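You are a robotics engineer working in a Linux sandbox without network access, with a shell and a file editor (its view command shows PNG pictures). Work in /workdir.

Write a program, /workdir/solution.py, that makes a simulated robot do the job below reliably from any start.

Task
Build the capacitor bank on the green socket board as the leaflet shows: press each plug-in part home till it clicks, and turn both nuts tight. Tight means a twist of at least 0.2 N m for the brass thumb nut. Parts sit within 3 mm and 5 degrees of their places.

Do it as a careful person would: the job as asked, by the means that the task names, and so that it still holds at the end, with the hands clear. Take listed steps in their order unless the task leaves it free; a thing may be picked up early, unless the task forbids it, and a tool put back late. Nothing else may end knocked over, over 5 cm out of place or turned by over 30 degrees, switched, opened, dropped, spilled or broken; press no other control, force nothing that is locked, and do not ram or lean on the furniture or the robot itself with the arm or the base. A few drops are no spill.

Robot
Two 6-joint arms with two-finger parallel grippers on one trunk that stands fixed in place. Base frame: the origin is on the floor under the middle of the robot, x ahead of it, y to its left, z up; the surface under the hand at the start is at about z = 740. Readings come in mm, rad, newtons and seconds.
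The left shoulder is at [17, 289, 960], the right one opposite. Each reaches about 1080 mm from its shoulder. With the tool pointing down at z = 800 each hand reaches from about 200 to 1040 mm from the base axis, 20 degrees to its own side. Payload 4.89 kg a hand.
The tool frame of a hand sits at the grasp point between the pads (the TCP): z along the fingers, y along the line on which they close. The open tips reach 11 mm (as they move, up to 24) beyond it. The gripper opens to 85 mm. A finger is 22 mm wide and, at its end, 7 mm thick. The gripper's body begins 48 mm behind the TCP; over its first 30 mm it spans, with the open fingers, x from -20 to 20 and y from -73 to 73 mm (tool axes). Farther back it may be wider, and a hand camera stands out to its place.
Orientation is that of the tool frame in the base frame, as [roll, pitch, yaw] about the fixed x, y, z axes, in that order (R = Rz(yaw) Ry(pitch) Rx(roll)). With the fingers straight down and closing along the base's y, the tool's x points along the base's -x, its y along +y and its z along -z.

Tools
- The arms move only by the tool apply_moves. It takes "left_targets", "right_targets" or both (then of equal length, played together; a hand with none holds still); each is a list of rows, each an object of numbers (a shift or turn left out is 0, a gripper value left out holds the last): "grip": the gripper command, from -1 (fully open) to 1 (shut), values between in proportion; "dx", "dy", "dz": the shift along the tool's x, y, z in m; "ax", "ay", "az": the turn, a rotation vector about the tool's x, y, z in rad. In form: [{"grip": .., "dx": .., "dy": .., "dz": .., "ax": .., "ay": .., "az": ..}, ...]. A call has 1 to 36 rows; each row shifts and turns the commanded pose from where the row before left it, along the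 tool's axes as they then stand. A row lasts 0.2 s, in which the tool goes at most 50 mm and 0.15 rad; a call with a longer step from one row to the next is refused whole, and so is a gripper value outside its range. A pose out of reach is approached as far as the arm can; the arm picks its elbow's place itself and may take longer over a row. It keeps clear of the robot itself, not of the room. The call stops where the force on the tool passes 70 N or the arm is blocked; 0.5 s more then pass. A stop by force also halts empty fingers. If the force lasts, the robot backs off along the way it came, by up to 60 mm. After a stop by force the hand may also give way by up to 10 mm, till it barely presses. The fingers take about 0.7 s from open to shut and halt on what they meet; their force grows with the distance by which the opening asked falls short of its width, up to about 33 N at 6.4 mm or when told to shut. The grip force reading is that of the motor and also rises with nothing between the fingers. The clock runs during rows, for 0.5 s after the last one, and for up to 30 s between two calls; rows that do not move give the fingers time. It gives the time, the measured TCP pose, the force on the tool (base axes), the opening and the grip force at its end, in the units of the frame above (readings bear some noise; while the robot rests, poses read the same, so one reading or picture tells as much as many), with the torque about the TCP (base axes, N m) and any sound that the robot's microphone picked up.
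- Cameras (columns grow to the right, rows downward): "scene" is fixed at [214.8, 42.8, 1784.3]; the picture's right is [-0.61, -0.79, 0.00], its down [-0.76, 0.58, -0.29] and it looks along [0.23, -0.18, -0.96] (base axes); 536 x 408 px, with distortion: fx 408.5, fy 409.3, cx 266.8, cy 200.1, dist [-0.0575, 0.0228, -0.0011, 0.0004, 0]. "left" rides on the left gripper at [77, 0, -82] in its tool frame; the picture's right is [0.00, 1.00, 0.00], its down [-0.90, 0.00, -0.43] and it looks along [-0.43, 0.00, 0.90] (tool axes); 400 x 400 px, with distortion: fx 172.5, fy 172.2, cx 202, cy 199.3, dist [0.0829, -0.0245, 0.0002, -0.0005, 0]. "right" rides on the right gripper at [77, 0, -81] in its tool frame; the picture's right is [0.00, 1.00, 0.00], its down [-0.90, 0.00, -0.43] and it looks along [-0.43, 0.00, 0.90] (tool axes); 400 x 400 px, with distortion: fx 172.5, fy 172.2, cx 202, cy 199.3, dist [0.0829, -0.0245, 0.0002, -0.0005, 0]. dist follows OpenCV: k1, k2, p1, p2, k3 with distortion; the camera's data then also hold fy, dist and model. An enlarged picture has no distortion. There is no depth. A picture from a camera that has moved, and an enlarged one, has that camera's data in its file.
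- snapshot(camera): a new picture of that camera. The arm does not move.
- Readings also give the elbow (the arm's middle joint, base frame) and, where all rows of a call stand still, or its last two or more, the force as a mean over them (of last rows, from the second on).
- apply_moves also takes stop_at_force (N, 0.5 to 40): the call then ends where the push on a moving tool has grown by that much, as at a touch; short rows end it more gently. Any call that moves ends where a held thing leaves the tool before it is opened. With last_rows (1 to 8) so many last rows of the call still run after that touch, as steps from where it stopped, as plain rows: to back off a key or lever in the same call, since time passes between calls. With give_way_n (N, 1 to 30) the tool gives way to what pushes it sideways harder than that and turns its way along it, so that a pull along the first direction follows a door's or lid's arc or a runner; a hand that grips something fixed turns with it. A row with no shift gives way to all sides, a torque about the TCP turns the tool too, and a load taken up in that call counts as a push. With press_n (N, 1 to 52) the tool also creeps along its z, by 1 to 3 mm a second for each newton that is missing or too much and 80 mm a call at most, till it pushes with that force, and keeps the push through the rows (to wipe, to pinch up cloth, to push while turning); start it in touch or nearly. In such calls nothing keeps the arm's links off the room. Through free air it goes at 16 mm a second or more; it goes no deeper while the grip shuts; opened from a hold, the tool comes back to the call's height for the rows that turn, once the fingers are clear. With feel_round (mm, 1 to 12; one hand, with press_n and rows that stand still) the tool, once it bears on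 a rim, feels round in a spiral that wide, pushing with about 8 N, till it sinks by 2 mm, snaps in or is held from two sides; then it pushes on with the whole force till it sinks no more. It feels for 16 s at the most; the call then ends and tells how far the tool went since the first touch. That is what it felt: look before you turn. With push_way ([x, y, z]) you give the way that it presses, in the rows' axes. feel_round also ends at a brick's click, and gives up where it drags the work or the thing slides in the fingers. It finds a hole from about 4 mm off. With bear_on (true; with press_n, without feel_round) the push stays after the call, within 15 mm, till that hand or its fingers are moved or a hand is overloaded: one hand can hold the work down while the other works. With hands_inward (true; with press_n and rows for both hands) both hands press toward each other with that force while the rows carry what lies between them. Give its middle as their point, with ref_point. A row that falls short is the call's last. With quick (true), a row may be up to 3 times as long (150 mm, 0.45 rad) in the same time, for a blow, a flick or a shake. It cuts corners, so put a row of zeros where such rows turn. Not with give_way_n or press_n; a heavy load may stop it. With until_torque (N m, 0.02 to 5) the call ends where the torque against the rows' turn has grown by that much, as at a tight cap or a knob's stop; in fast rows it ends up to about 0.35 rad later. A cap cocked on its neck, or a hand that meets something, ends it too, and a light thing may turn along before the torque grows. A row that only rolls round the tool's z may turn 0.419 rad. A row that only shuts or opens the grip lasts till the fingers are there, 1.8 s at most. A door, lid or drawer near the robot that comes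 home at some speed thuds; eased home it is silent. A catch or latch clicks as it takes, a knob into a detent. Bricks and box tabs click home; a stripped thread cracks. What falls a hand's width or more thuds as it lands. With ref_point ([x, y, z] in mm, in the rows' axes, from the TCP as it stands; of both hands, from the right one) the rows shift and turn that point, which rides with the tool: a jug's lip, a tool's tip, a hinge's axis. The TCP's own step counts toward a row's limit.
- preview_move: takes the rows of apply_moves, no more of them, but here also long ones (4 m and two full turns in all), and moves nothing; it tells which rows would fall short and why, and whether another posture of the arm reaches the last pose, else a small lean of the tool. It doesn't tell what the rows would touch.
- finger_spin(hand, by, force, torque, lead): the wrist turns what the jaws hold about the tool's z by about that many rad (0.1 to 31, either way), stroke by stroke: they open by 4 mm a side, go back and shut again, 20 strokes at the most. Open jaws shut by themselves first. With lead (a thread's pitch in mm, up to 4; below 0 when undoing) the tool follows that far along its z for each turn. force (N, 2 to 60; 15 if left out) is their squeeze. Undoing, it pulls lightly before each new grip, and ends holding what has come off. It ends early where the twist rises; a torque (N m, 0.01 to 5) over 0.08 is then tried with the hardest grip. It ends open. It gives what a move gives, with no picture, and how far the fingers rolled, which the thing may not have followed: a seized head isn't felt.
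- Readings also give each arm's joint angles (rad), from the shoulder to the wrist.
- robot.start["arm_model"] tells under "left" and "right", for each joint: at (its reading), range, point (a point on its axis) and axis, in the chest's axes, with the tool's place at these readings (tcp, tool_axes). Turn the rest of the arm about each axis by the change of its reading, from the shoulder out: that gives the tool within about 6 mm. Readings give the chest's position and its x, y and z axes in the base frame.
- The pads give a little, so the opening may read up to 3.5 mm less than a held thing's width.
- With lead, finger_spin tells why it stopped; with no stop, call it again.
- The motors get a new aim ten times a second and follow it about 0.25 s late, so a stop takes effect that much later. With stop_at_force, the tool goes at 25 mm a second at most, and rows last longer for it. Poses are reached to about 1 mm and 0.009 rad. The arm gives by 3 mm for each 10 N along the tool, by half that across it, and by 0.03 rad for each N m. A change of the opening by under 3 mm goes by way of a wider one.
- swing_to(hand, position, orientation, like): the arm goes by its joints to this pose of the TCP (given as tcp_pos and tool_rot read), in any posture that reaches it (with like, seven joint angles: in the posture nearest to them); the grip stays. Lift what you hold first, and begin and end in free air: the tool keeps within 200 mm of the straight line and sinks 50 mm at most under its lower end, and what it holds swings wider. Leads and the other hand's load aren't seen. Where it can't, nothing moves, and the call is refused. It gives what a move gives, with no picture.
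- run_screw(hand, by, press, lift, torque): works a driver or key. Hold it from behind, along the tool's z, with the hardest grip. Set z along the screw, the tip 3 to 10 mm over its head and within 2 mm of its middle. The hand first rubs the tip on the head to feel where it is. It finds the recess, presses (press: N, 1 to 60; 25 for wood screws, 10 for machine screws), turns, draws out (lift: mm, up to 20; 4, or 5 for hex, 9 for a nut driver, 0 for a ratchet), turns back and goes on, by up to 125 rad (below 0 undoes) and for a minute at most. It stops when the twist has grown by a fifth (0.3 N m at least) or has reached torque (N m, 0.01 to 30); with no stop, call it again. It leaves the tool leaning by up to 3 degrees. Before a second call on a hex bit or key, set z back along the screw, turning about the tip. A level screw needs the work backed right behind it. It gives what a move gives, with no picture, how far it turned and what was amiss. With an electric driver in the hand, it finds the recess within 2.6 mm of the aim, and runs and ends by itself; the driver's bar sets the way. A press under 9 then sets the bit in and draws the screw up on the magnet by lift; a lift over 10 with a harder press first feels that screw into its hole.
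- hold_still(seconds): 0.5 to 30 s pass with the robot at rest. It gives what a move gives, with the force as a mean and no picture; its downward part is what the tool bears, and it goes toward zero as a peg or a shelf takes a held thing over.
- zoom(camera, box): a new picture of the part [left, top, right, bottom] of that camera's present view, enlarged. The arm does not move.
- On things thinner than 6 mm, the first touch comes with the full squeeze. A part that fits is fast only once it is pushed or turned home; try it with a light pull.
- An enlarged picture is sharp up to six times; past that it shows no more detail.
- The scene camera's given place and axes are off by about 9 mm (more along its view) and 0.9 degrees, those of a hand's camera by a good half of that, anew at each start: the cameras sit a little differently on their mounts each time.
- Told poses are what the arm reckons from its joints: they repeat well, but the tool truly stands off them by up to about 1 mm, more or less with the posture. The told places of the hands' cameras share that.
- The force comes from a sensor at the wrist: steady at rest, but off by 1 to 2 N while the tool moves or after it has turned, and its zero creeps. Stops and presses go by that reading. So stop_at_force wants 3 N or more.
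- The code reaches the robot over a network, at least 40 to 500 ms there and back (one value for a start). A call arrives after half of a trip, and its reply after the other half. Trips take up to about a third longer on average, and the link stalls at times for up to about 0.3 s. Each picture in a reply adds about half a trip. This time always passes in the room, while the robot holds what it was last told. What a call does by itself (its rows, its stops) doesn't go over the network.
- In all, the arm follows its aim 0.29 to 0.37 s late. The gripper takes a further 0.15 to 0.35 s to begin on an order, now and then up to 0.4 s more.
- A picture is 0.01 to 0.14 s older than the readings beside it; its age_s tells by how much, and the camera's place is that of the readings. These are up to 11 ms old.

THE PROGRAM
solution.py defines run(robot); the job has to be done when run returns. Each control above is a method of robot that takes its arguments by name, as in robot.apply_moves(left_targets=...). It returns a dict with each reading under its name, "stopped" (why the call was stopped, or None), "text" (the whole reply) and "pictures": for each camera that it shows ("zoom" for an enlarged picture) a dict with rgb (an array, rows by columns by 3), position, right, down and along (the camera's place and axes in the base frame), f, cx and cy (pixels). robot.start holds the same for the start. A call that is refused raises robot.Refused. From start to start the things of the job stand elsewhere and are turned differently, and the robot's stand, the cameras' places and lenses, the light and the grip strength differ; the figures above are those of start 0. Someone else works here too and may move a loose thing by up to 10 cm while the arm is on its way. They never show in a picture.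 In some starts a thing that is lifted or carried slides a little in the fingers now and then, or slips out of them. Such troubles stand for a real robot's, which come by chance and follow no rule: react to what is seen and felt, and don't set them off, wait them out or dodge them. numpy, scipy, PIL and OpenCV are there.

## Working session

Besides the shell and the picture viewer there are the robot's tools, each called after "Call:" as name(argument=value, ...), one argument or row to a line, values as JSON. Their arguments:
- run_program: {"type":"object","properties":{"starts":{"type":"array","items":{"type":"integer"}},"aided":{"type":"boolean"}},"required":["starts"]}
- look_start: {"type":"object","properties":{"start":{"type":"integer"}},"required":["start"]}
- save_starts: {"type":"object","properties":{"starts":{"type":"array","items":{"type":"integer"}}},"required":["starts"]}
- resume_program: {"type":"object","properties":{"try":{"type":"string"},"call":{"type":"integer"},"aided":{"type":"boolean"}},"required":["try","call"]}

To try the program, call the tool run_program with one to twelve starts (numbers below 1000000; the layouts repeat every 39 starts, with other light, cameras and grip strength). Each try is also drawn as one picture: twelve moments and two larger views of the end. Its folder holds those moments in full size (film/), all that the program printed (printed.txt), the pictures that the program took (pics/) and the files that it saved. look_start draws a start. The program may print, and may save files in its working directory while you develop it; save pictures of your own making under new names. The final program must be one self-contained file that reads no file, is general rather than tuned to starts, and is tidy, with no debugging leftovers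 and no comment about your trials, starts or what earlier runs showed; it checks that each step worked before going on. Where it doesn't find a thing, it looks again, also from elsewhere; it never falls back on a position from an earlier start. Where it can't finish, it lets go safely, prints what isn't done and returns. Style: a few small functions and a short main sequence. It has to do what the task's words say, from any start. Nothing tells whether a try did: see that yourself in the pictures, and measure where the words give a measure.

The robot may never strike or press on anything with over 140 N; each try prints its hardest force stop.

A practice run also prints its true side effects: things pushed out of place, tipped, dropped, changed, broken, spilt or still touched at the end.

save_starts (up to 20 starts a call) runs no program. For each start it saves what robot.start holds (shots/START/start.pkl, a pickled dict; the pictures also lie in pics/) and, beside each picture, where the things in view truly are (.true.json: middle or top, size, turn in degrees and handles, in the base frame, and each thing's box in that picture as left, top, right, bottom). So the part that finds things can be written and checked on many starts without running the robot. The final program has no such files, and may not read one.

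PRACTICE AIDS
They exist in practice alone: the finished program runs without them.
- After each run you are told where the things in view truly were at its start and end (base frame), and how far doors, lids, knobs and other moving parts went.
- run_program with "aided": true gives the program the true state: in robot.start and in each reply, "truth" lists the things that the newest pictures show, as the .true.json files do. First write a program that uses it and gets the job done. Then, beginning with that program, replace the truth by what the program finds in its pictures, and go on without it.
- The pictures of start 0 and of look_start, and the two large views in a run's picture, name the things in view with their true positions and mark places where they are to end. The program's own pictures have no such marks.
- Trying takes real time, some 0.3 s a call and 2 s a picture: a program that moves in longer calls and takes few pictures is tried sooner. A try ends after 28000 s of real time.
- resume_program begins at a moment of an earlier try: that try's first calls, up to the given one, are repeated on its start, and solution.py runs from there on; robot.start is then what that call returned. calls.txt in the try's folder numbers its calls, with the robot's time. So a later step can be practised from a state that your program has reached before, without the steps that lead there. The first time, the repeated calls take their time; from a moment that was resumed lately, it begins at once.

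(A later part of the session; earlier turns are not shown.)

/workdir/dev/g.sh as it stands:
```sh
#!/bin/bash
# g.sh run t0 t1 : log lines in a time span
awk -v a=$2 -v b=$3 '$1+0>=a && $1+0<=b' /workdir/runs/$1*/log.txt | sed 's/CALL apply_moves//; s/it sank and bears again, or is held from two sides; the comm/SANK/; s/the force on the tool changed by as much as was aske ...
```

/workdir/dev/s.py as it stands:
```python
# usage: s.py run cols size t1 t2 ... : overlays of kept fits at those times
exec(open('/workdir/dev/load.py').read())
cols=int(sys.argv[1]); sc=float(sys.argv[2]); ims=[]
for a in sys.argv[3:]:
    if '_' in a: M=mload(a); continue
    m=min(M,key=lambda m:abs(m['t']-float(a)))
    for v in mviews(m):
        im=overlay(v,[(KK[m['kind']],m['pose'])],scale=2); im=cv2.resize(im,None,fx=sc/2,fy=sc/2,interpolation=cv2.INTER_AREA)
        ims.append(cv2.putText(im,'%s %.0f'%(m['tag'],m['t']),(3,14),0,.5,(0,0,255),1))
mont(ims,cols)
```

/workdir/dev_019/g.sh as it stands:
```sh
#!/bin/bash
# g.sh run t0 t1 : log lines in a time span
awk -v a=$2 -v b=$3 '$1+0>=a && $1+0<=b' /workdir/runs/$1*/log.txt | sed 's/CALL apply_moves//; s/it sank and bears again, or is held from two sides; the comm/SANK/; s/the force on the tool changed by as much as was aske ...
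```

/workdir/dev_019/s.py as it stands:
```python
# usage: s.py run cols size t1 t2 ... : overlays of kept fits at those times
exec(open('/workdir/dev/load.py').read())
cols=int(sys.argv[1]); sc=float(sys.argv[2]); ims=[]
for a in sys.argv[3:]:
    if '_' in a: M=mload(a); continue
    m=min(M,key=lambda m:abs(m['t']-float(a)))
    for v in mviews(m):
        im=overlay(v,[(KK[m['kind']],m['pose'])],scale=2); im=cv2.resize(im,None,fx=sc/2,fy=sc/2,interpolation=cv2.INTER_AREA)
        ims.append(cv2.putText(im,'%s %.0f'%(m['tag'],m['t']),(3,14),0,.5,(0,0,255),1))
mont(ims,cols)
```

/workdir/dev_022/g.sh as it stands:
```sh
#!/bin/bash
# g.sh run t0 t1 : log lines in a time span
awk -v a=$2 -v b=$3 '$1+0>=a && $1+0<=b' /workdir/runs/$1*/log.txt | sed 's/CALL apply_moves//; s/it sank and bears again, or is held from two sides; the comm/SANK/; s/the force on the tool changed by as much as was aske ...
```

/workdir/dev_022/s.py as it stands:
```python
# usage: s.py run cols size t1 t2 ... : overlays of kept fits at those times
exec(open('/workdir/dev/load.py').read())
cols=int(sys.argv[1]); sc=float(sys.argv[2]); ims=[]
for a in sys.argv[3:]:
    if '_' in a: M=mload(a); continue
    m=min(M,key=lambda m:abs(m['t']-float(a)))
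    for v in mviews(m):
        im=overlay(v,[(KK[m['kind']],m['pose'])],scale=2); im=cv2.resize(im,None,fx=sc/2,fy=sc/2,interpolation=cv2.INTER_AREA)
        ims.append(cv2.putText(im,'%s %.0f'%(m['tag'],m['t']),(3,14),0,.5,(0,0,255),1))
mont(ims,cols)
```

Call:
run_program(
  starts=[11,55,7,8,10,17,18,23,25,30,31,35],
  aided=true,
)

```text
start 11: the program ran to its end; ended at 1387 s after 589 calls; force stops 0; side effects: none; picture: runs/026_start11/film.png
truly, at the start (base frame, mm): red clamp bar middle [545.0, 24.0, 755.0], turned -89.0 degrees; yellow tank capacitor middle [424.0, 193.0, 750.0], turned -79.0 degrees; yellow tank capacitor middle [469.0, 38.0, 750.0], turned 29.0 degrees; yellow tank capacitor middle [488.0, 157.0, 750.0], turned -108.0 degrees; yellow tank capacitor middle [779.0, 237.0, 750.0], turned -93.0 degrees; yellow tank capacitor middle [835.0, 287.0, 751.0], turned -86.0 degrees; yellow tank capacitor middle [743.0, 87.0, 750.0], turned -13.0 degrees; blue current sensor middle [674.0, -311.0, 748.0], turned 114.0 degrees; white bleeder resistor middle [539.0, -181.0, 753.0], turned 169.0 degrees; brass thumb nut middle [776.0, -191.0, 749.0], turned 43.0 degrees; brass thumb nut middle [604.0, -172.0, 749.0], turned 117.0 degrees; yellow patch plug middle [691.0, -381.0, 747.0], turned -90.0 degrees; antistatic pad middle [702.0, 258.0, 747.0], turned -90.0 degrees; yellow patch lead middle [576.0, -414.0, 743.0]; yellow patch plug middle [691.0, -447.0, 747.0], turned -90.0 degrees; antistatic pad middle [595.0, 258.0, 747.0], turned -90.0 degrees
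truly, at the end (base frame, mm): red clamp bar middle [668.0, 31.0, 800.0], turned -90.0 degrees; yellow tank capacitor middle [669.0, 73.0, 774.0], turned 90.0 degrees; yellow tank capacitor middle [669.0, 45.0, 774.0], turned -90.0 degrees; yellow tank capacitor middle [670.0, 17.0, 774.0], turned -90.0 degrees; yellow tank capacitor middle [669.0, -11.0, 774.0], turned 90.0 degrees; yellow tank capacitor middle [669.0, -39.0, 774.0], turned -90.0 degrees; yellow tank capacitor middle [669.0, 101.0, 774.0], turned -90.0 degrees; blue current sensor middle [611.0, 82.0, 776.0], turned -90.0 degrees; white bleeder resistor middle [611.0, -22.0, 767.0], turned 90.0 degrees; brass thumb nut middle [670.0, -71.0, 814.0], turned 20.0 degrees; brass thumb nut middle [669.0, 133.0, 814.0], turned 93.0 degrees; yellow patch lead middle [576.0, -414.0, 743.0]; orange patch lead middle [576.0, -532.0, 743.0]; antistatic pad middle [595.0, 258.0, 747.0], turned -90.0 degrees; yellow patch plug middle [691.0, -381.0, 747.0], turned -90.0 degrees; yellow patch plug middle [691.0, -447.0, 747.0], turned -90.0 degrees
Trouble: the capacitor is no longer where it was.
Trouble: the left hand did not get through (stopped in row 8 (left hand): the held thing left the tool; the commanded pose is now the measured one).
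Trouble: the resistor needs a better grip.
The capacitor bank is built.

start 55: the program ran to its end; ended at 1711 s after 486 calls; force stops 0; side effects: none; picture: runs/026_start55/film.png
truly, at the start (base frame, mm): red clamp bar middle [462.0, -19.0, 755.0], turned -88.0 degrees; yellow tank capacitor middle [369.0, 183.0, 750.0], turned -36.0 degrees; yellow tank capacitor middle [428.0, 151.0, 750.0], turned -160.0 degrees; yellow tank capacitor middle [352.0, -33.0, 750.0], turned 122.0 degrees; yellow tank capacitor middle [699.0, 189.0, 750.0], turned -139.0 degrees; yellow tank capacitor middle [706.0, 65.0, 750.0], turned 39.0 degrees; yellow tank capacitor middle [813.0, 278.0, 750.0], turned 122.0 degrees; blue current sensor middle [715.0, -64.0, 748.0], turned -141.0 degrees; white bleeder resistor middle [334.0, -133.0, 753.0], turned -70.0 degrees; brass thumb nut middle [378.0, -279.0, 749.0], turned -8.0 degrees; brass thumb nut middle [578.0, -248.0, 749.0], turned -144.0 degrees; antistatic pad middle [641.0, 190.0, 747.0], turned -93.0 degrees; antistatic pad middle [545.0, 208.0, 747.0], turned -90.0 degrees; antistatic pad middle [652.0, -246.0, 747.0], turned -90.0 degrees; leaflet middle [865.0, 3.0, 873.0], turned -91.0 degrees; socket board middle [600.0, -20.0, 778.0], turned -90.0 degrees
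truly, at the end (base frame, mm): red clamp bar middle [618.0, -21.0, 800.0], turned -90.0 degrees; yellow tank capacitor middle [618.0, -35.0, 774.0], turned 90.0 degrees; yellow tank capacitor middle [618.0, -91.0, 774.0], turned 90.0 degrees; yellow tank capacitor middle [619.0, 21.0, 774.0], turned -90.0 degrees; yellow tank capacitor middle [618.0, -63.0, 774.0], turned -90.0 degrees; yellow tank capacitor middle [619.0, -7.0, 774.0], turned 90.0 degrees; yellow tank capacitor middle [619.0, 49.0, 774.0], turned -90.0 degrees; blue current sensor middle [561.0, 32.0, 776.0], turned 90.0 degrees; white bleeder resistor middle [560.0, -72.0, 767.0], turned -90.0 degrees; brass thumb nut middle [619.0, 81.0, 814.0], turned -34.0 degrees; brass thumb nut middle [618.0, -123.0, 814.0], turned -169.0 degrees; yellow patch lead middle [526.0, -464.0, 743.0]; yellow patch plug middle [640.0, -431.0, 747.0], turned -90.0 degrees; orange patch lead middle [526.0, -582.0, 743.0]; yellow patch plug middle [640.0, -497.0, 747.0], turned -90.0 degrees; antistatic pad middle [545.0, 208.0, 747.0], turned -90.0 degrees
Trouble: the capacitor is no longer where it was.
The capacitor bank is built.

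start 7: the program ran to its end; ended at 1477 s after 433 calls; force stops 0; side effects: none; picture: runs/026_start7/film.png
truly, at the start (base frame, mm): red clamp bar middle [591.0, 71.0, 755.0], turned -91.0 degrees; yellow tank capacitor middle [489.0, 134.0, 750.0], turned 146.0 degrees; yellow tank capacitor middle [445.0, 73.0, 750.0], turned 157.0 degrees; yellow tank capacitor middle [833.0, 272.0, 750.0], turned 0.0 degrees; yellow tank capacitor middle [832.0, 318.0, 750.0], turned -178.0 degrees; yellow tank capacitor middle [724.0, 355.0, 767.0], turned -45.0 degrees; yellow tank capacitor middle [827.0, 180.0, 750.0], turned -175.0 degrees; blue current sensor middle [834.0, -79.0, 748.0], turned -140.0 degrees; white bleeder resistor middle [660.0, -105.0, 753.0], turned 112.0 degrees; brass thumb nut middle [825.0, -131.0, 749.0], turned 6.0 degrees; brass thumb nut middle [744.0, -286.0, 749.0], turned 103.0 degrees; antistatic pad middle [752.0, -146.0, 747.0], turned -90.0 degrees; antistatic pad middle [645.0, 308.0, 747.0], turned -90.0 degrees; antistatic pad middle [747.0, 316.0, 747.0], turned -91.0 degrees; yellow patch lead middle [626.0, -364.0, 743.0]; yellow patch plug middle [741.0, -331.0, 747.0], turned -90.0 degrees
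truly, at the end (base frame, mm): red clamp bar middle [718.0, 80.0, 800.0], turned -90.0 degrees; yellow tank capacitor middle [718.0, 67.0, 774.0], turned 91.0 degrees; yellow tank capacitor middle [718.0, 95.0, 775.0], turned 91.0 degrees; yellow tank capacitor middle [719.0, 11.0, 774.0], turned 91.0 degrees; yellow tank capacitor middle [718.0, 39.0, 774.0], turned 91.0 degrees; yellow tank capacitor middle [717.0, 151.0, 774.0], turned -89.0 degrees; yellow tank capacitor middle [718.0, 123.0, 774.0], turned -89.0 degrees; blue current sensor middle [659.0, 132.0, 776.0], turned 91.0 degrees; white bleeder resistor middle [660.0, 28.0, 767.0], turned 91.0 degrees; brass thumb nut middle [719.0, -21.0, 814.0], turned -28.0 degrees; brass thumb nut middle [717.0, 183.0, 814.0], turned 79.0 degrees; yellow patch lead middle [626.0, -364.0, 743.0]; orange patch lead middle [626.0, -482.0, 743.0]; antistatic pad middle [645.0, 308.0, 747.0], turned -90.0 degrees; yellow patch plug middle [741.0, -397.0, 747.0], turned -90.0 degrees; orange patch plug middle [741.0, -449.0, 747.0], turned -90.0 degrees
The capacitor bank is built.

start 8: the program ran to its end; ended at 1431 s after 534 calls; force stops 0; side effects: none; picture: runs/026_start8/film.png
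truly, at the start (base frame, mm): red clamp bar middle [581.0, -89.0, 755.0], turned -90.0 degrees; yellow tank capacitor middle [788.0, 59.0, 750.0], turned 127.0 degrees; yellow tank capacitor middle [646.0, 183.0, 767.0], turned -90.0 degrees; yellow tank capacitor middle [597.0, 76.0, 750.0], turned -165.0 degrees; yellow tank capacitor middle [822.0, 185.0, 750.0], turned -6.0 degrees; yellow tank capacitor middle [849.0, 231.0, 750.0], turned 43.0 degrees; yellow tank capacitor middle [575.0, 123.0, 750.0], turned 156.0 degrees; blue current sensor middle [621.0, -284.0, 748.0], turned -2.0 degrees; white bleeder resistor middle [641.0, -350.0, 753.0], turned 9.0 degrees; brass thumb nut middle [459.0, -156.0, 749.0], turned -2.0 degrees; brass thumb nut middle [690.0, -238.0, 749.0], turned 46.0 degrees; antistatic pad middle [646.0, 183.0, 747.0], turned -90.0 degrees; antistatic pad middle [752.0, 158.0, 747.0], turned -90.0 degrees; bar rest middle [581.0, -89.0, 745.0], turned -90.0 degrees; antistatic pad middle [752.0, -296.0, 747.0], turned -90.0 degrees; socket board middle [700.0, -70.0, 778.0], turned -90.0 degrees
truly, at the end (base frame, mm): red clamp bar middle [719.0, -71.0, 800.0], turned -90.0 degrees; yellow tank capacitor middle [719.0, -28.0, 774.0], turned -90.0 degrees; yellow tank capacitor middle [720.0, 0.0, 774.0], turned -90.0 degrees; yellow tank capacitor middle [720.0, -112.0, 774.0], turned 90.0 degrees; yellow tank capacitor middle [720.0, -140.0, 774.0], turned 90.0 degrees; yellow tank capacitor middle [720.0, -56.0, 774.0], turned -90.0 degrees; yellow tank capacitor middle [719.0, -84.0, 774.0], turned 90.0 degrees; blue current sensor middle [662.0, -18.0, 776.0], turned 90.0 degrees; white bleeder resistor middle [661.0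, -122.0, 767.0], turned 90.0 degrees; brass thumb nut middle [720.0, 32.0, 814.0], turned 148.0 degrees; brass thumb nut middle [719.0, -172.0, 814.0], turned 7.0 degrees; yellow patch lead middle [626.0, -514.0, 743.0]; antistatic pad middle [646.0, 182.0, 747.0], turned -90.0 degrees; orange patch lead middle [626.0, -632.0, 743.0]; yellow patch plug middle [740.0, -481.0, 747.0], turned -90.0 degrees; antistatic pad middle [752.0, -296.0, 747.0], turned -90.0 degrees
Trouble: the left hand did not get through (stopped in row 8 (left hand): the held thing left the tool; the commanded pose is now the measured one).
Trouble: no capacitor could be lifted.
The capacitor bank is built.

start 10: the program ran to its end; ended at 1361 s after 480 calls; force stops 0; side effects: none; picture: runs/026_start10/film.png
truly, at the start (base frame, mm): red clamp bar middle [491.0, -21.0, 755.0], turned -90.0 degrees; yellow tank capacitor middle [369.0, 188.0, 750.0], turned 55.0 degrees; yellow tank capacitor middle [378.0, 62.0, 750.0], turned -131.0 degrees; yellow tank capacitor middle [771.0, 222.0, 750.0], turned -79.0 degrees; yellow tank capacitor middle [595.0, 233.0, 750.0], turned -8.0 degrees; yellow tank capacitor middle [689.0, -28.0, 750.0], turned -4.0 degrees; yellow tank capacitor middle [442.0, 225.0, 750.0], turned 33.0 degrees; blue current sensor middle [566.0, -305.0, 748.0], turned 147.0 degrees; white bleeder resistor middle [509.0, -201.0, 753.0], turned 45.0 degrees; brass thumb nut middle [412.0, -206.0, 749.0], turned -53.0 degrees; brass thumb nut middle [385.0, -148.0, 749.0], turned -53.0 degrees; antistatic pad middle [652.0, -246.0, 747.0], turned -90.0 degrees; yellow patch plug middle [640.0, -431.0, 747.0], turned -90.0 degrees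; small parts carton middle [825.0, -308.0, 785.0], turned -90.0 degrees; socket board middle [600.0, -20.0, 778.0], turned -90.0 degrees; small parts carton middle [825.0, -308.0, 755.0], turned -88.0 degrees
truly, at the end (base frame, mm): red clamp bar middle [618.0, -21.0, 800.0], turned -90.0 degrees; yellow tank capacitor middle [619.0, -6.0, 774.0], turned -90.0 degrees; yellow tank capacitor middle [619.0, -62.0, 774.0], turned 90.0 degrees; yellow tank capacitor middle [619.0, 22.0, 774.0], turned 90.0 degrees; yellow tank capacitor middle [619.0, -90.0, 775.0], turned -90.0 degrees; yellow tank capacitor middle [619.0, -34.0, 774.0], turned -90.0 degrees; yellow tank capacitor middle [619.0, 50.0, 774.0], turned 90.0 degrees; blue current sensor middle [561.0, 32.0, 776.0], turned -90.0 degrees; white bleeder resistor middle [561.0, -72.0, 767.0], turned 90.0 degrees; brass thumb nut middle [619.0, 82.0, 814.0], turned -70.0 degrees; brass thumb nut middle [619.0, -122.0, 814.0], turned -91.0 degrees; yellow patch lead middle [526.0, -464.0, 743.0]; yellow patch plug middle [640.0, -431.0, 747.0], turned -90.0 degrees; orange patch lead middle [526.0, -582.0, 743.0]; antistatic pad middle [532.0, 208.0, 747.0], turned -91.0 degrees; yellow patch plug middle [640.0, -497.0, 747.0], turned -90.0 degrees
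Trouble: the sensor is no longer where it was.
The capacitor bank is built.

start 17: the program ran to its end; ended at 1301 s after 522 calls; force stops 0; side effects: none; picture: runs/026_start17/film.png
truly, at the start (base frame, mm): red clamp bar middle [493.0, -84.0, 755.0], turned -94.0 degrees; yellow tank capacitor middle [395.0, 69.0, 750.0], turned 88.0 degrees; yellow tank capacitor middle [378.0, 146.0, 750.0], turned 89.0 degrees; yellow tank capacitor middle [742.0, 132.0, 750.0], turned 171.0 degrees; yellow tank capacitor middle [698.0, 239.0, 750.0], turned -58.0 degrees; yellow tank capacitor middle [427.0, 125.0, 750.0], turned 20.0 degrees; yellow tank capacitor middle [623.0, 239.0, 754.0], turned -87.0 degrees; blue current sensor middle [722.0, -116.0, 748.0], turned 148.0 degrees; white bleeder resistor middle [426.0, -172.0, 753.0], turned 2.0 degrees; brass thumb nut middle [471.0, -384.0, 749.0], turned 9.0 degrees; brass thumb nut middle [416.0, -15.0, 749.0], turned 120.0 degrees; antistatic pad middle [652.0, -296.0, 747.0], turned -90.0 degrees; socket board middle [600.0, -70.0, 778.0], turned -90.0 degrees; antistatic pad middle [653.0, 149.0, 747.0], turned -87.0 degrees; small parts carton middle [825.0, -358.0, 785.0], turned -90.0 degrees; bar rest middle [493.0, -84.0, 745.0], turned -94.0 degrees
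truly, at the end (base frame, mm): red clamp bar middle [620.0, -69.0, 800.0], turned -90.0 degrees; yellow tank capacitor middle [619.0, -84.0, 774.0], turned -90.0 degrees; yellow tank capacitor middle [619.0, -140.0, 774.0], turned -90.0 degrees; yellow tank capacitor middle [619.0, 0.0, 775.0], turned 90.0 degrees; yellow tank capacitor middle [619.0, -56.0, 774.0], turned 90.0 degrees; yellow tank capacitor middle [619.0, -112.0, 774.0], turned 90.0 degrees; yellow tank capacitor middle [619.0, -28.0, 775.0], turned -90.0 degrees; blue current sensor middle [561.0, -18.0, 776.0], turned -90.0 degrees; white bleeder resistor middle [561.0, -122.0, 767.0], turned 90.0 degrees; brass thumb nut middle [619.0, 32.0, 814.0], turned -19.0 degrees; brass thumb nut middle [619.0, -172.0, 814.0], turned 92.0 degrees; yellow patch lead middle [526.0, -514.0, 743.0]; yellow patch plug middle [640.0, -481.0, 747.0], turned -90.0 degrees; antistatic pad middle [652.0, -296.0, 747.0], turned -90.0 degrees; yellow patch plug middle [640.0, -547.0, 747.0], turned -90.0 degrees; orange patch lead middle [526.0, -632.0, 743.0]
Trouble: the capacitor is no longer where it was.
Trouble: the sensor has slipped.
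The capacitor bank is built.

start 18: the program ran to its end; ended at 1349 s after 527 calls; force stops 0; side effects: none; picture: runs/026_start18/film.png
truly, at the start (base frame, mm): red clamp bar middle [541.0, 54.0, 755.0], turned -90.0 degrees; yellow tank capacitor middle [795.0, 320.0, 750.0], turned -95.0 degrees; yellow tank capacitor middle [473.0, 46.0, 750.0], turned -98.0 degrees; yellow tank capacitor middle [444.0, 198.0, 750.0], turned 122.0 degrees; yellow tank capacitor middle [774.0, 83.0, 750.0], turned -22.0 degrees; yellow tank capacitor middle [523.0, 343.0, 750.0], turned -21.0 degrees; yellow tank capacitor middle [492.0, 298.0, 750.0], turned 157.0 degrees; blue current sensor middle [558.0, -180.0, 748.0], turned 151.0 degrees; white bleeder resistor middle [628.0, -138.0, 753.0], turned -66.0 degrees; brass thumb nut middle [534.0, -261.0, 749.0], turned -79.0 degrees; brass thumb nut middle [426.0, -98.0, 749.0], turned 130.0 degrees; antistatic pad middle [702.0, 258.0, 747.0], turned -90.0 degrees; antistatic pad middle [595.0, 258.0, 747.0], turned -90.0 degrees; yellow patch plug middle [691.0, -381.0, 747.0], turned -90.0 degrees; small parts carton middle [875.0, -342.0, 785.0], turned -88.0 degrees; antistatic pad middle [702.0, -196.0, 747.0], turned -90.0 degrees
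truly, at the end (base frame, mm): red clamp bar middle [669.0, 29.0, 800.0], turned -90.0 degrees; yellow tank capacitor middle [669.0, 72.0, 775.0], turned 90.0 degrees; yellow tank capacitor middle [669.0, 16.0, 775.0], turned 90.0 degrees; yellow tank capacitor middle [669.0, 100.0, 774.0], turned -90.0 degrees; yellow tank capacitor middle [669.0, 44.0, 775.0], turned -90.0 degrees; yellow tank capacitor middle [669.0, -40.0, 774.0], turned -90.0 degrees; yellow tank capacitor middle [669.0, -12.0, 774.0], turned -90.0 degrees; blue current sensor middle [611.0, 82.0, 776.0], turned -90.0 degrees; white bleeder resistor middle [611.0, -22.0, 767.0], turned -90.0 degrees; brass thumb nut middle [669.0, 132.0, 814.0], turned -102.0 degrees; brass thumb nut middle [669.0, -72.0, 814.0], turned 108.0 degrees; yellow patch lead middle [576.0, -414.0, 743.0]; orange patch lead middle [576.0, -532.0, 743.0]; antistatic pad middle [595.0, 258.0, 747.0], turned -90.0 degrees; yellow patch plug middle [691.0, -381.0, 747.0], turned -90.0 degrees; yellow patch plug middle [691.0, -447.0, 747.0], turned -90.0 degrees
Trouble: the capacitor needs a better grip.
The capacitor bank is built.

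start 23: the program ran to its end; ended at 1259 s after 494 calls; force stops 0; side effects: none; picture: runs/026_start23/film.png
truly, at the start (base frame, mm): red clamp bar middle [469.0, -84.0, 755.0], turned -91.0 degrees; yellow tank capacitor middle [510.0, 217.0, 767.0], turned 141.0 degrees; yellow tank capacitor middle [442.0, 114.0, 750.0], turned 61.0 degrees; yellow tank capacitor middle [335.0, 99.0, 750.0], turned -22.0 degrees; yellow tank capacitor middle [604.0, 198.0, 754.0], turned 176.0 degrees; yellow tank capacitor middle [685.0, 44.0, 750.0], turned 77.0 degrees; yellow tank capacitor middle [735.0, 171.0, 750.0], turned -56.0 degrees; blue current sensor middle [572.0, -397.0, 748.0], turned -104.0 degrees; white bleeder resistor middle [585.0, -294.0, 753.0], turned 134.0 degrees; brass thumb nut middle [716.0, -266.0, 749.0], turned -96.0 degrees; brass thumb nut middle [366.0, -41.0, 749.0], turned 151.0 degrees; antistatic pad middle [652.0, -296.0, 747.0], turned -90.0 degrees; antistatic pad middle [533.0, 148.0, 747.0], turned -94.0 degrees; yellow patch plug middle [640.0, -481.0, 747.0], turned -90.0 degrees; socket board middle [600.0, -70.0, 778.0], turned -90.0 degrees; bar rest middle [469.0, -84.0, 745.0], turned -91.0 degrees
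truly, at the end (base frame, mm): red clamp bar middle [619.0, -71.0, 800.0], turned -90.0 degrees; yellow tank capacitor middle [620.0, -28.0, 774.0], turned 90.0 degrees; yellow tank capacitor middle [619.0, -140.0, 774.0], turned 90.0 degrees; yellow tank capacitor middle [620.0, -56.0, 774.0], turned 90.0 degrees; yellow tank capacitor middle [620.0, 0.0, 774.0], turned 90.0 degrees; yellow tank capacitor middle [619.0, -84.0, 774.0], turned -90.0 degrees; yellow tank capacitor middle [619.0, -112.0, 774.0], turned 90.0 degrees; blue current sensor middle [561.0, -18.0, 776.0], turned -90.0 degrees; white bleeder resistor middle [561.0, -122.0, 767.0], turned 90.0 degrees; brass thumb nut middle [620.0, 32.0, 814.0], turned -90.0 degrees; brass thumb nut middle [619.0, -172.0, 814.0], turned 145.0 degrees; yellow patch lead middle [526.0, -514.0, 743.0]; yellow patch plug middle [640.0, -481.0, 747.0], turned -90.0 degrees; antistatic pad middle [652.0, -296.0, 747.0], turned -90.0 degrees; yellow patch plug middle [640.0, -547.0, 747.0], turned -90.0 degrees; orange patch lead middle [526.0, -632.0, 743.0]
Trouble: the capacitor has slipped.
The capacitor bank is built.

start 25: the program ran to its end; ended at 1374 s after 522 calls; force stops 1, the hardest at 96 N; side effects: none; picture: runs/026_start25/film.png
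truly, at the start (base frame, mm): red clamp bar middle [496.0, -53.0, 755.0], turned -90.0 degrees; yellow tank capacitor middle [416.0, 35.0, 750.0], turned -27.0 degrees; yellow tank capacitor middle [420.0, 101.0, 750.0], turned -127.0 degrees; yellow tank capacitor middle [396.0, 238.0, 750.0], turned 152.0 degrees; yellow tank capacitor middle [810.0, 246.0, 750.0], turned 168.0 degrees; yellow tank capacitor middle [704.0, 175.0, 750.0], turned 85.0 degrees; yellow tank capacitor middle [589.0, 151.0, 750.0], turned -112.0 degrees; blue current sensor middle [700.0, 75.0, 748.0], turned -121.0 degrees; white bleeder resistor middle [524.0, -258.0, 753.0], turned 122.0 degrees; brass thumb nut middle [380.0, -23.0, 749.0], turned -150.0 degrees; brass thumb nut middle [709.0, -112.0, 749.0], turned -99.0 degrees; bar rest middle [496.0, -53.0, 745.0], turned -90.0 degrees; antistatic pad middle [652.0, -246.0, 747.0], turned -90.0 degrees; socket board middle [600.0, -20.0, 778.0], turned -90.0 degrees; antistatic pad middle [652.0, 208.0, 747.0], turned -90.0 degrees; antistatic pad middle [540.0, 209.0, 747.0], turned -93.0 degrees
truly, at the end (base frame, mm): red clamp bar middle [619.0, -21.0, 800.0], turned -90.0 degrees; yellow tank capacitor middle [619.0, -34.0, 775.0], turned 90.0 degrees; yellow tank capacitor middle [620.0, -62.0, 774.0], turned -90.0 degrees; yellow tank capacitor middle [620.0, 50.0, 775.0], turned -90.0 degrees; yellow tank capacitor middle [620.0, -90.0, 774.0], turned -90.0 degrees; yellow tank capacitor middle [620.0, -6.0, 774.0], turned -90.0 degrees; yellow tank capacitor middle [620.0, 22.0, 774.0], turned 90.0 degrees; blue current sensor middle [562.0, 32.0, 776.0], turned 90.0 degrees; white bleeder resistor middle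 [562.0, -72.0, 767.0], turned 90.0 degrees; brass thumb nut middle [619.0, 82.0, 814.0], turned -164.0 degrees; brass thumb nut middle [620.0, -122.0, 814.0], turned -125.0 degrees; yellow patch lead middle [526.0, -464.0, 743.0]; yellow patch plug middle [640.0, -431.0, 747.0], turned -90.0 degrees; orange patch lead middle [526.0, -582.0, 743.0]; antistatic pad middle [540.0, 209.0, 747.0], turned -93.0 degrees; yellow patch plug middle [640.0, -497.0, 747.0], turned -90.0 degrees
Trouble: the capacitor is no longer where it was.
Trouble: the left hand did not get through (stopped in row 2 (left hand): the force on the tool passed its limit at 96 N (the readings are from after the stop); the commanded pose is now the measured one).
Trouble: no capacitor could be lifted.
The capacitor bank is built.

start 30: the program ran to its end; ended at 1326 s after 499 calls; force stops 0; side effects: none; picture: runs/026_start30/film.png
truly, at the start (base frame, mm): red clamp bar middle [439.0, -26.0, 755.0], turned -81.0 degrees; yellow tank capacitor middle [338.0, 146.0, 750.0], turned 79.0 degrees; yellow tank capacitor middle [730.0, 152.0, 755.0], turned 5.0 degrees; yellow tank capacitor middle [388.0, 202.0, 750.0], turned 17.0 degrees; yellow tank capacitor middle [773.0, 295.0, 750.0], turned -91.0 degrees; yellow tank capacitor middle [523.0, 79.0, 754.0], turned -180.0 degrees; yellow tank capacitor middle [614.0, 293.0, 750.0], turned 148.0 degrees; blue current sensor middle [453.0, -309.0, 748.0], turned -175.0 degrees; white bleeder resistor middle [593.0, -211.0, 753.0], turned -125.0 degrees; brass thumb nut middle [693.0, 52.0, 749.0], turned -80.0 degrees; brass thumb nut middle [549.0, -314.0, 749.0], turned -67.0 degrees; socket board middle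 [600.0, -20.0, 778.0], turned -90.0 degrees; antistatic pad middle [652.0, -246.0, 747.0], turned -90.0 degrees; bar rest middle [439.0, -26.0, 745.0], turned -81.0 degrees; antistatic pad middle [658.0, 204.0, 747.0], turned -94.0 degrees; antistatic pad middle [545.0, 208.0, 747.0], turned -90.0 degrees
truly, at the end (base frame, mm): red clamp bar middle [620.0, -21.0, 800.0], turned -90.0 degrees; yellow tank capacitor middle [620.0, -62.0, 774.0], turned 90.0 degrees; yellow tank capacitor middle [620.0, -34.0, 774.0], turned 90.0 degrees; yellow tank capacitor middle [620.0, -90.0, 774.0], turned -90.0 degrees; yellow tank capacitor middle [620.0, 50.0, 774.0], turned -90.0 degrees; yellow tank capacitor middle [620.0, 22.0, 774.0], turned -90.0 degrees; yellow tank capacitor middle [620.0, -6.0, 774.0], turned -90.0 degrees; blue current sensor middle [562.0, 32.0, 776.0], turned 90.0 degrees; white bleeder resistor middle [562.0, -72.0, 767.0], turned -90.0 degrees; brass thumb nut middle [620.0, -122.0, 814.0], turned -90.0 degrees; brass thumb nut middle [620.0, 82.0, 814.0], turned -122.0 degrees; yellow patch lead middle [526.0, -464.0, 743.0]; yellow patch plug middle [640.0, -431.0, 747.0], turned -90.0 degrees; orange patch lead middle [526.0, -582.0, 743.0]; antistatic pad middle [545.0, 208.0, 747.0], turned -90.0 degrees; yellow patch plug middle [640.0, -497.0, 747.0], turned -90.0 degrees
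Trouble: the capacitor needs a better grip.
Trouble: the capacitor needs a better grip.
The capacitor bank is built.

start 31: the program ran to its end; ended at 1267 s after 520 calls; force stops 0; side effects: none; picture: runs/026_start31/film.png
truly, at the start (base frame, mm): red clamp bar middle [478.0, -20.0, 755.0], turned -90.0 degrees; yellow tank capacitor middle [393.0, 169.0, 750.0], turned -146.0 degrees; yellow tank capacitor middle [787.0, 221.0, 750.0], turned 154.0 degrees; yellow tank capacitor middle [487.0, 176.0, 750.0], turned 68.0 degrees; yellow tank capacitor middle [747.0, 272.0, 750.0], turned -82.0 degrees; yellow tank capacitor middle [330.0, 3.0, 750.0], turned -153.0 degrees; yellow tank capacitor middle [736.0, 37.0, 750.0], turned -6.0 degrees; blue current sensor middle [586.0, -370.0, 748.0], turned 155.0 degrees; white bleeder resistor middle [453.0, -176.0, 753.0], turned 0.0 degrees; brass thumb nut middle [488.0, -298.0, 749.0], turned 176.0 degrees; brass thumb nut middle [421.0, -75.0, 749.0], turned -79.0 degrees; antistatic pad middle [652.0, -246.0, 747.0], turned -90.0 degrees; antistatic pad middle [652.0, 208.0, 747.0], turned -90.0 degrees; antistatic pad middle [545.0, 208.0, 747.0], turned -90.0 degrees; socket board middle [600.0, -20.0, 778.0], turned -90.0 degrees; small parts carton middle [825.0, -308.0, 785.0], turned -90.0 degrees
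truly, at the end (base frame, mm): red clamp bar middle [617.0, -20.0, 800.0], turned -90.0 degrees; yellow tank capacitor middle [617.0, -6.0, 774.0], turned -89.0 degrees; yellow tank capacitor middle [618.0, -62.0, 774.0], turned 91.0 degrees; yellow tank capacitor middle [617.0, 22.0, 774.0], turned -89.0 degrees; yellow tank capacitor middle [618.0, -90.0, 775.0], turned 91.0 degrees; yellow tank capacitor middle [617.0, -34.0, 774.0], turned 91.0 degrees; yellow tank capacitor middle [617.0, 50.0, 774.0], turned -89.0 degrees; blue current sensor middle [559.0, 31.0, 776.0], turned -89.0 degrees; white bleeder resistor middle [560.0, -73.0, 767.0], turned -89.0 degrees; brass thumb nut middle [616.0, 82.0, 814.0], turned 179.0 degrees; brass thumb nut middle [619.0, -122.0, 814.0], turned -91.0 degrees; yellow patch lead middle [526.0, -464.0, 743.0]; yellow patch plug middle [640.0, -431.0, 747.0], turned -90.0 degrees; orange patch lead middle [526.0, -582.0, 743.0]; antistatic pad middle [545.0, 208.0, 747.0], turned -90.0 degrees; yellow patch plug middle [640.0, -497.0, 747.0], turned -90.0 degrees
Trouble: the resistor needs a better grip.
Trouble: the resistor needs a better grip.
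The capacitor bank is built.

start 35: the program ran to its end; ended at 1177 s after 451 calls; force stops 0; side effects: none; picture: runs/026_start35/film.png
truly, at the start (base frame, mm): red clamp bar middle [543.0, 37.0, 755.0], turned -92.0 degrees; yellow tank capacitor middle [416.0, 79.0, 750.0], turned 90.0 degrees; yellow tank capacitor middle [521.0, 186.0, 750.0], turned -88.0 degrees; yellow tank capacitor middle [447.0, -2.0, 750.0], turned -98.0 degrees; yellow tank capacitor middle [765.0, 161.0, 750.0], turned 149.0 degrees; yellow tank capacitor middle [664.0, 207.0, 754.0], turned -172.0 degrees; yellow tank capacitor middle [799.0, 43.0, 750.0], turned -164.0 degrees; blue current sensor middle [703.0, -317.0, 748.0], turned 161.0 degrees; white bleeder resistor middle [487.0, -122.0, 753.0], turned -54.0 degrees; brass thumb nut middle [624.0, -178.0, 749.0], turned -122.0 degrees; brass thumb nut middle [545.0, -189.0, 749.0], turned 39.0 degrees; antistatic pad middle [595.0, 258.0, 747.0], turned -90.0 degrees; antistatic pad middle [710.0, 260.0, 747.0], turned -85.0 degrees; socket board middle [650.0, 30.0, 778.0], turned -90.0 degrees; bar rest middle [543.0, 37.0, 745.0], turned -92.0 degrees; antistatic pad middle [702.0, -196.0, 747.0], turned -90.0 degrees
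truly, at the end (base frame, mm): red clamp bar middle [668.0, 30.0, 800.0], turned -90.0 degrees; yellow tank capacitor middle [669.0, 44.0, 774.0], turned 90.0 degrees; yellow tank capacitor middle [669.0, -40.0, 774.0], turned -90.0 degrees; yellow tank capacitor middle [669.0, 72.0, 774.0], turned 90.0 degrees; yellow tank capacitor middle [669.0, -12.0, 774.0], turned -90.0 degrees; yellow tank capacitor middle [669.0, 100.0, 774.0], turned 90.0 degrees; yellow tank capacitor middle [669.0, 16.0, 775.0], turned 90.0 degrees; blue current sensor middle [611.0, 82.0, 776.0], turned 90.0 degrees; white bleeder resistor middle [611.0, -22.0, 767.0], turned -90.0 degrees; brass thumb nut middle [669.0, 132.0, 814.0], turned -175.0 degrees; brass thumb nut middle [669.0, -72.0, 814.0], turned 19.0 degrees; yellow patch lead middle [576.0, -414.0, 743.0]; orange patch lead middle [576.0, -532.0, 743.0]; antistatic pad middle [595.0, 258.0, 747.0], turned -90.0 degrees; yellow patch plug middle [690.0, -381.0, 747.0], turned -90.0 degrees; yellow patch plug middle [690.0, -447.0, 747.0], turned -90.0 degrees
The capacitor bank is built.
```

```bash
cd /workdir; grep -n "TROUBLE" runs/026_start25/log.txt | cut -c1-150; t=$(grep "passed its\|96 N" runs/026_start25/log.txt | head -1 | awk '{print $1}'); dev/g.sh 026_start25 $((t-60)) $((t+110)) 260 | grep -v " plate"
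```

```text
20:  216 #112 TROUBLE in pick_up the capacitor is no longer where it was gaps [85, 85]
24:  263 #125 TROUBLE in inspect the left hand did not get through (stopped in row 2 (left hand): the force on the tool passed its limit at 96 N (the 
76:  613 #322 TROUBLE in choose no capacitor could be lifted gaps [85, 85]
  216 #112 STOCK board [599.9 -20.4 762.1] leaflet [748.9 -22.4] [('bar', 495, -52, 0.99), ('cap', 864, 242, 0.97), ('cap', 419, 34, 0.96), ('cap', 417, 98, 0.96), ('cap', 584, 150, 0.92), ('cap', 704, 171, 0.91), ('sen', 696, 77, 0.96), ('nut', 380, -22, 1.0)
  216 #112 TROUBLE in pick_up the cap is no longer where it was gaps [85, 85]
  253 #120  occupant None
  263 #125    l {} stop: the force on the tool passed its limit at 96 N (the readings heard: None tcp [923.0, 236.4, 920.2] F [-3.0, 3.8, 7.2] gap 86.0 []
  263 #125 TROUBLE in inspect the left hand did not get through (stopped in row 2 (left hand): the force on the tool passed its limit at 96 N (the readings are from after the stop); the commanded pose is now the measured one) gaps [86, 85]
  277 #136  occupant None
  282 #140  inspect cap [584.3 150.1 748.4] 0.92 [([584.0, 150.0, 750.0], 0.91, 'err [-0.9 -0.4  0. ] tilt 90.0/90')]
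  282 #140 PICK cap [584.1 150.3 750. ] sc 0.91 l w42 lean90.0 u15.0 d3.0 a120 tilt 0 play 5 c5.5 -> w42 lean0.0 u0.0 d0.0 a256
  291 #144   pick_up ag 0.85 moved [ 0.2 -0.   0.2] 0.2 err [-0.7 -0.4  0.2] tilt 90.1/90
  300 #149  measure l 1 w42 lean90.0 u14.9 d3.1 a144 moved [-0.1 -0.1 -0.1] -0.0 ag 0.98 gap 42.1 err [-0.3  0.4 -0.6] tilt 89.7/90
  311 #155  measure l 2 w42 lean90.0 u14.7 d3.1 a144 moved [-0.2 -0.1 -0. ] 0.0 ag 0.98 gap 42.1 err [0.6 0.2 0.3] tilt 45.2/46
  323 #162  measure r 2 w42 lean0.0 u-0.1 d-0.1 a280 moved [-0.1 -0.1  0.1] -0.0 ag 0.97 gap 42.1 err [ 0.5  0.2 -0.1] tilt 45.2/46
  330 #164  done hand_over
  333 #167  measure r 1 w42 lean0.0 u-0.1 d-0.1 a280 moved [-0. -0. -0.] 0.0 ag 0.96 gap 42.1 err [-0.1  0.2 -0.2] tilt 0.2/1
  344 #170    r {'press_n': 16, 'feel_round': 4} stop: SANK heard: snap tcp [620.1, 22.2, 800.9] F [-0.1, 0.2, 1.1] gap 42.1 [' since the first touch: [-0.2, 0.2, -5.2]']
  344 #170  set_in True at [0.3 0.2 0.3]
  347 #173   let_go ag 1.00 moved [0.5 0.1 0.7] 0.4 err [ 0.4 -0.3  0.8] tilt 0.4/0
  362 #182  inspect cap [703.5 170.9 749.8] 0.91 [([704.0, 171.0, 749.0], 0.96, 'err [ 0.3 -0.5 -0.5] tilt 90.0/90')]
  362 #182 PICK cap [704.  170.5 749.5] sc 0.96 l w32 lean90.0 u0.0 d-3.0 a88 tilt 0 play 7 c5.8 -> w42 lean0.0 u0.0 d-3.0 a180
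  372 #187   pick_up ag 0.79 moved [0.1 0.  0.3] 0.3 err [ 0.4 -0.4 -0.2] tilt 90.0/90
```

```bash
cd /workdir; for s in 11 8 17 23 18 30 31; do echo "== $s"; dev/g.sh 026_start$s 0 3000 210 | grep -v " plate\|  [lr] {\|CALL\|STOCK\|occupant\|let_go" | grep -B5 "TROUBLE" | grep -v "inspect" | grep -v "^--" | head -24; done
```

```text
== 11
  135 #74  measure r 1 w42 lean0.8 u0.3 d-1.5 a240 moved [0.  0.  0.1] 0.0 ag 0.97 gap 41.9 err [0.2 0.3 0.1] tilt 0.3/1
  144 #76  set_in True at [0.1 0.  1.2]
  160 #88 PICK cap [472.9  40.6 749.3] sc 1.00 l w42 lean90.0 u-15.0 d0.0 a96 tilt 0 play 7 c5.5 -> w42 lean0.0 u0.0 d0.0 a256
  169 #93   pick_up ag 0.00 moved [ 0. -0. -0.] 0.1 
  186 #110 TROUBLE in pick_up the cap is no longer where it was gaps [85, 85]
  600 #343   pick_up ag 0.93 moved [-0.   0.1 -0.2] 0.2 err [ 0.8  0.9 -0.3] tilt 89.9/90
  608 #348  measure r 1 w34 lean90.0 u-8.1 d5.1 a216 moved [-0.1  0.  -0.1] 0.0 ag 0.93 gap 34.0 err [ 0.2  0.6 -1.1] tilt 90.2/90
  620 #354  measure r 2 w34 lean89.6 u-8.7 d3.6 a200 moved [-0.6 -0.   1.5] -0.4 ag 0.85 gap 34.0 err [-0.2  1.1  1.1] tilt 24.8/28
  629 #361  measure l 2 w16 lean0.1 u0.2 d11.6 a548 moved [0.2 0.  1.4] -0.1 ag 0.91 gap 16.4 err [-0.5  0.4 -0.1] tilt 24.9/26
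  635 #363  done hand_over
  638 #365 TROUBLE in set_in the left hand did not get through (stopped in row 8 (left hand): the held thing left the tool; the commanded pose is now the measured one) gaps [0, 44]
  752 #426  set_in True at [-0.1 -0.3  1.5]
  769 #438 PICK resistor [ 539.3 -180.5  757.1] sc 0.99 r w14 lean0.0 u0.0 d7.0 a308 tilt 0 play 7 c1.8 -> direct
  776 #442   pick_up ag 0.93 moved [ 0.   0.1 -0.1] 0.2 err [ 0.3  0.6 -0. ] tilt 0.1/0
  784 #447  measure r 1 w14 lean14.1 u-6.4 d7.6 a356 moved [-6.4  0.  -0.6] 14.1 ag 0.96 gap 14.0 err [ 6.  -0.5  0.1] tilt 13.8/1
  784 #447 TROUBLE in attempt the resistor needs a better grip gaps [25, 14]
== 8
  215 #106  set_in True at [0.  0.6 0.4]
  235 #119 PICK cap [818.5 187.7 750.8] sc 0.99 l w32 lean90.0 u0.0 d-3.0 a88 tilt 0 play 7 c5.8 -> w42 lean0.0 u0.0 d-3.0 a180
  247 #124   pick_up ag 0.99 moved [-0.1 -0.2 -0.6] 0.1 err [-0.6 -0.   0.3] tilt 90.1/90
  255 #129  measure l 1 w32 lean90.0 u0.0 d-3.0 a88 moved [0. 0. 0.] 0.0 ag 0.90 gap 32.0 err [ 0.2 -0.   0.4] tilt 89.8/90
  258 #130 TROUBLE in hand_over the left hand did not get through (stopped in row 8 (left hand): the held thing left the tool; the commanded pose is now the measured one) gaps [0, 51]
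  526 #264  measure l 2 w32 lean90.0 u0.5 d-4.9 a88 moved [0.4 0.  1.8] 0.2 ag 0.96 gap 32.0 err [-0.7 -0.3  0.2] tilt 64.8/65
  538 #271  measure r 2 w42 lean0.0 u0.1 d-2.9 a240 moved [ 0.1  0.  -0.1] -0.0 ag 0.97 gap 42.2 err [-0.8 -0.3  0.2] tilt 64.9/65
  547 #273  done hand_over
  552 #277  measure r 1 w42 lean0.0 u0.1 d-2.9 a240 moved [0.  0.1 0. ] 0.0 ag 1.00 gap 42.2 err [ 0.1  0.1 -0.4] tilt 0.4/1
  562 #280  set_in True at [0.1 0.1 0.3]
  591 #303 TROUBLE in choose no cap could be lifted gaps [85, 85]
== 17
  208 #117  measure r 1 w42 lean0.1 u0.5 d-6.6 a160 moved [0.5 0.  0.6] 0.1 ag 0.95 gap 43.2 err [ 0.1 -0.5  0.2] tilt 0.2/2
  216 #119  set_in True at [ 0.7 -1.   1.3]
  232 #131 PICK cap [697.8 243.6 750.7] sc 1.00 l w32 lean90.0 u0.0 d-3.0 a88 tilt 0 play 7 c5.8 -> w42 lean0.0 u0.0 d-3.0 a180
  242 #136   pick_up ag 0.02 moved [0. 0. 0.] 0.1 
  258 #153 TROUBLE in pick_up the cap is no longer where it was gaps [85, 85]
  564 #321  measure r 1 w42 lean0.2 u-0.6 d-2.6 a240 moved [-0.7 -0.   2.4] 0.2 ag 0.96 gap 42.1 err [ 0.2 -0.1  0.2] tilt 0.5/1
  574 #324  set_in True at [0.1 0.6 0. ]
  588 #336 PICK sensor [ 723.7 -113.3  747.6] sc 0.94 r w34 lean90.0 u-8.0 d5.0 a180 tilt 0 play 7 c3.9 -> w16 lean0.0 u0.0 d13.0 a584
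  598 #341   pick_up ag 0.92 moved [0.1 0.2 0.6] 0.1 err [-0.3 -0.5  0.2] tilt 89.9/90
  607 #345 TROUBLE in measure the sensor has slipped gaps [52, 0]
== 23
  386 #228  measure r 1 w42 lean0.0 u-0.1 d0.1 a280 moved [-0.  0.  0.] 0.0 ag 0.92 gap 42.0 err [-0.1  0.6  0.6] tilt 0.3/1
  395 #231  set_in True at [0.1 0.3 1.2]
  409 #242 PICK cap [444.1 117.4 749.5] sc 0.99 l w42 lean90.0 u-15.0 d0.0 a96 tilt 0 play 7 c5.6 -> w42 lean0.0 u0.0 d0.0 a256
  419 #247   pick_up ag 0.98 moved [-0.2  0.2  0.3] 0.2 err [-0.   0.1 -0.2] tilt 89.9/90
  428 #251 TROUBLE in measure the cap has slipped gaps [0, 51]
== 18
  136 #72  done hand_over
  140 #76  measure r 1 w42 lean0.7 u0.9 d1.0 a296 moved [ 2.3 -0.  -3.6] -0.7 ag 0.72 gap 41.9 err [ 0.  -8.  -0.4] tilt 0.8/72
  192 #86  set_in False at [-222.6 -498.1  202.4]
  199 #89  measure r 1 w42 lean0.0 u2.4 d0.8 a252 moved [ 1.5 -0.   0.1] 0.6 ag 0.66 gap 41.9 err [0.1 8.1 3.7] tilt 0.8/63
  232 #97  set_in False at [-220.9 -499.2  202.6]
  232 #97 TROUBLE in attempt the cap needs a better grip gaps [52, 42]
== 30
  169 #76  set_in True at [ 0.1  0.9 -0. ]
  186 #87 PICK cap [526.5  78.6 757. ] sc 1.00 l w42 lean60.0 u0.0 d3.0 a272 tilt 1 play 7 c7.0 -> aside
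  198 #92   pick_up ag 1.00 moved [-0.1  0.2  0.2] 0.3 err [-0.  -0.3  1.1] tilt 59.0/61
  206 #97  measure l 1 w42 lean60.0 u0.1 d2.9 a272 moved [ 0.1 -0.   0.1] 0.0 ag 0.95 gap 42.1 err [ 0.1 -0.4  1.6] tilt 58.9/61
  206 #97 TROUBLE in attempt the cap needs a better grip gaps [42, 51]
  381 #188  set_in True at [ 0.1  0.5 -0.1]
  401 #200 PICK cap [733.6 152.6 756.7] sc 0.99 l w42 lean60.0 u0.0 d0.0 a204 tilt 0 play 7 c7.3 -> aside
  409 #204   pick_up ag 1.00 moved [ 0.1 -0.   0.1] 0.1 err [ 0.2  0.3 -0.1] tilt 59.7/59
  418 #209  measure l 1 w42 lean60.0 u-0.0 d-0.0 a200 moved [-0. -0.  0.] -0.0 ag 0.93 gap 42.4 err [0.2 0.3 0.9] tilt 59.7/59
  418 #209 TROUBLE in attempt the cap needs a better grip gaps [42, 51]
== 31
  572 #334  set_in True at [-0.1  0.9  1.3]
  590 #347 PICK resistor [ 452.1 -176.9  759.3] sc 0.90 r w14 lean0.0 u0.0 d7.0 a308 tilt 0 play 7 c1.8 -> direct
  598 #352   pick_up ag 0.98 moved [ 0.   0.2 -0.3] 0.1 err [-0.8 -0.8  2. ] tilt 0.0/0
  605 #357  measure r 1 w14 lean0.9 u-6.7 d10.3 a396 moved [-6.7 -0.  -3.3] -0.9 ag 0.87 gap 14.1 err [ 6.5 -0.3  5.6] tilt 1.2/1
  605 #357 TROUBLE in attempt the resistor needs a better grip gaps [25, 14]
  616 #362  done lay_aside
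  626 #373 PICK resistor [ 414.2 -208.9  757.4] sc 0.90 r w14 lean0.0 u0.0 d7.0 a308 tilt 0 play 7 c1.8 -> direct
  633 #377   pick_up ag 0.96 moved [0.1 0.1 0.3] 0.2 err [-0.7 -0.8  0.7] tilt 0.0/0
  640 #382  measure r 1 w14 lean0.2 u-8.6 d9.4 a352 moved [-8.6 -0.  -2.4] -0.2 ag 0.79 gap 14.1 err [ 7.6 -0.4  2.7] tilt 0.1/1
  640 #382 TROUBLE in attempt the resistor needs a better grip gaps [25, 14]
```

```bash
cd /workdir; dev/g.sh 026_start18 90 200 200 | grep -v " plate\|inspect"; python dev/s.py 4 0.9 026_start11 784 026_start31 605 640 022_start4 $(grep "measure.*w14" runs/022_start4/log.txt | head -1 | awk '{print $1}') 026_start18 140 199 $(grep "measure r 2" runs/026_start18/log.txt | head -1 | awk '{print $1}'); grep -h "measure.*w14" runs/02[26]*/log.txt | awk '{ if ($0 !~ /moved \[ *-?0\.[0-9]* +-?0\.[0-9]* +-?0\.[0-9]* *\]/) print}' | cut -c1-150
```

```text
   98 #51   pick_up ag 1.00 moved [ 0.1  0.2 -0. ] 0.1 err [-0.1  0.2 -0.9] tilt 90.1/90
  107 #56  measure l 1 w42 lean77.5 u15.6 d-9.4 a0 moved [ 0.6  0.  16.4] 12.5 ag 0.73 gap 41.9 err [ 0.2 -1.  -4. ] tilt 77.6/137
  120 #63  measure l 2 w42 lean72.3 u11.6 d-14.1 a0 moved [-4.  -0.   4.7] 5.2 ag 0.78 gap 41.9 err [-0.  -2.7 -6.9] tilt 33.4/105
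  130 #70  measure r 2 w42 lean0.0 u-1.4 d-2.6 a240 moved [-1.4  0.  -0.4] 0.0 ag 0.77 gap 41.9 err [ 0.1 -2.1 -6.2] tilt 33.4/105
  136 #72  done hand_over
  140 #76  measure r 1 w42 lean0.7 u0.9 d1.0 a296 moved [ 2.3 -0.  -3.6] -0.7 ag 0.72 gap 41.9 err [ 0.  -8.  -0.4] tilt 0.8/72
  164 #79    r {'press_n': 16, 'feel_round': 4} stop: None heard: None tcp [666.5, 96.0, 800.4] F [2.4, -0.9, 7.7] gap 41.9 [' since the first touch: [-4.1, -5.7, 1.0]']
  180 #80    r {'press_n': 28, 'feel_round': 1} stop: None heard: None tcp [666.1, 95.7, 800.2] F [1.3, -0.8, 7.7] gap 41.9 [' since the first touch: [-0.2, -0.4, -0.2]']
  192 #86  set_in False at [-222.6 -498.1  202.4]
  199 #89  measure r 1 w42 lean0.0 u2.4 d0.8 a252 moved [ 1.5 -0.   0.1] 0.6 ag 0.66 gap 41.9 err [0.1 8.1 3.7] tilt 0.8/63
  660 #334  measure r 1 w14 lean16.8 u-7.7 d6.2 a348 moved [-7.7 -0.   0.8] 16.8 ag 0.92 gap 14.0 err [ 6.  -3.9  0.5] tilt 16.8/1
  723 #347  measure r 1 w14 lean16.6 u-7.0 d5.8 a336 moved [-7.   0.   1.2] 16.6 ag 0.97 gap 13.9 err [ 5.1 -4.1  0.4] tilt 17.2/0
  784 #447  measure r 1 w14 lean14.1 u-6.4 d7.6 a356 moved [-6.4  0.  -0.6] 14.1 ag 0.96 gap 14.0 err [ 6.  -0.5  0.1] tilt 13.8/1
  605 #357  measure r 1 w14 lean0.9 u-6.7 d10.3 a396 moved [-6.7 -0.  -3.3] -0.9 ag 0.87 gap 14.1 err [ 6.5 -0.3  5.6] tilt 1.2/1
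  640 #382  measure r 1 w14 lean0.2 u-8.6 d9.4 a352 moved [-8.6 -0.  -2.4] -0.2 ag 0.79 gap 14.1 err [ 7.6 -0.4  2.7] tilt 0.1/1
```

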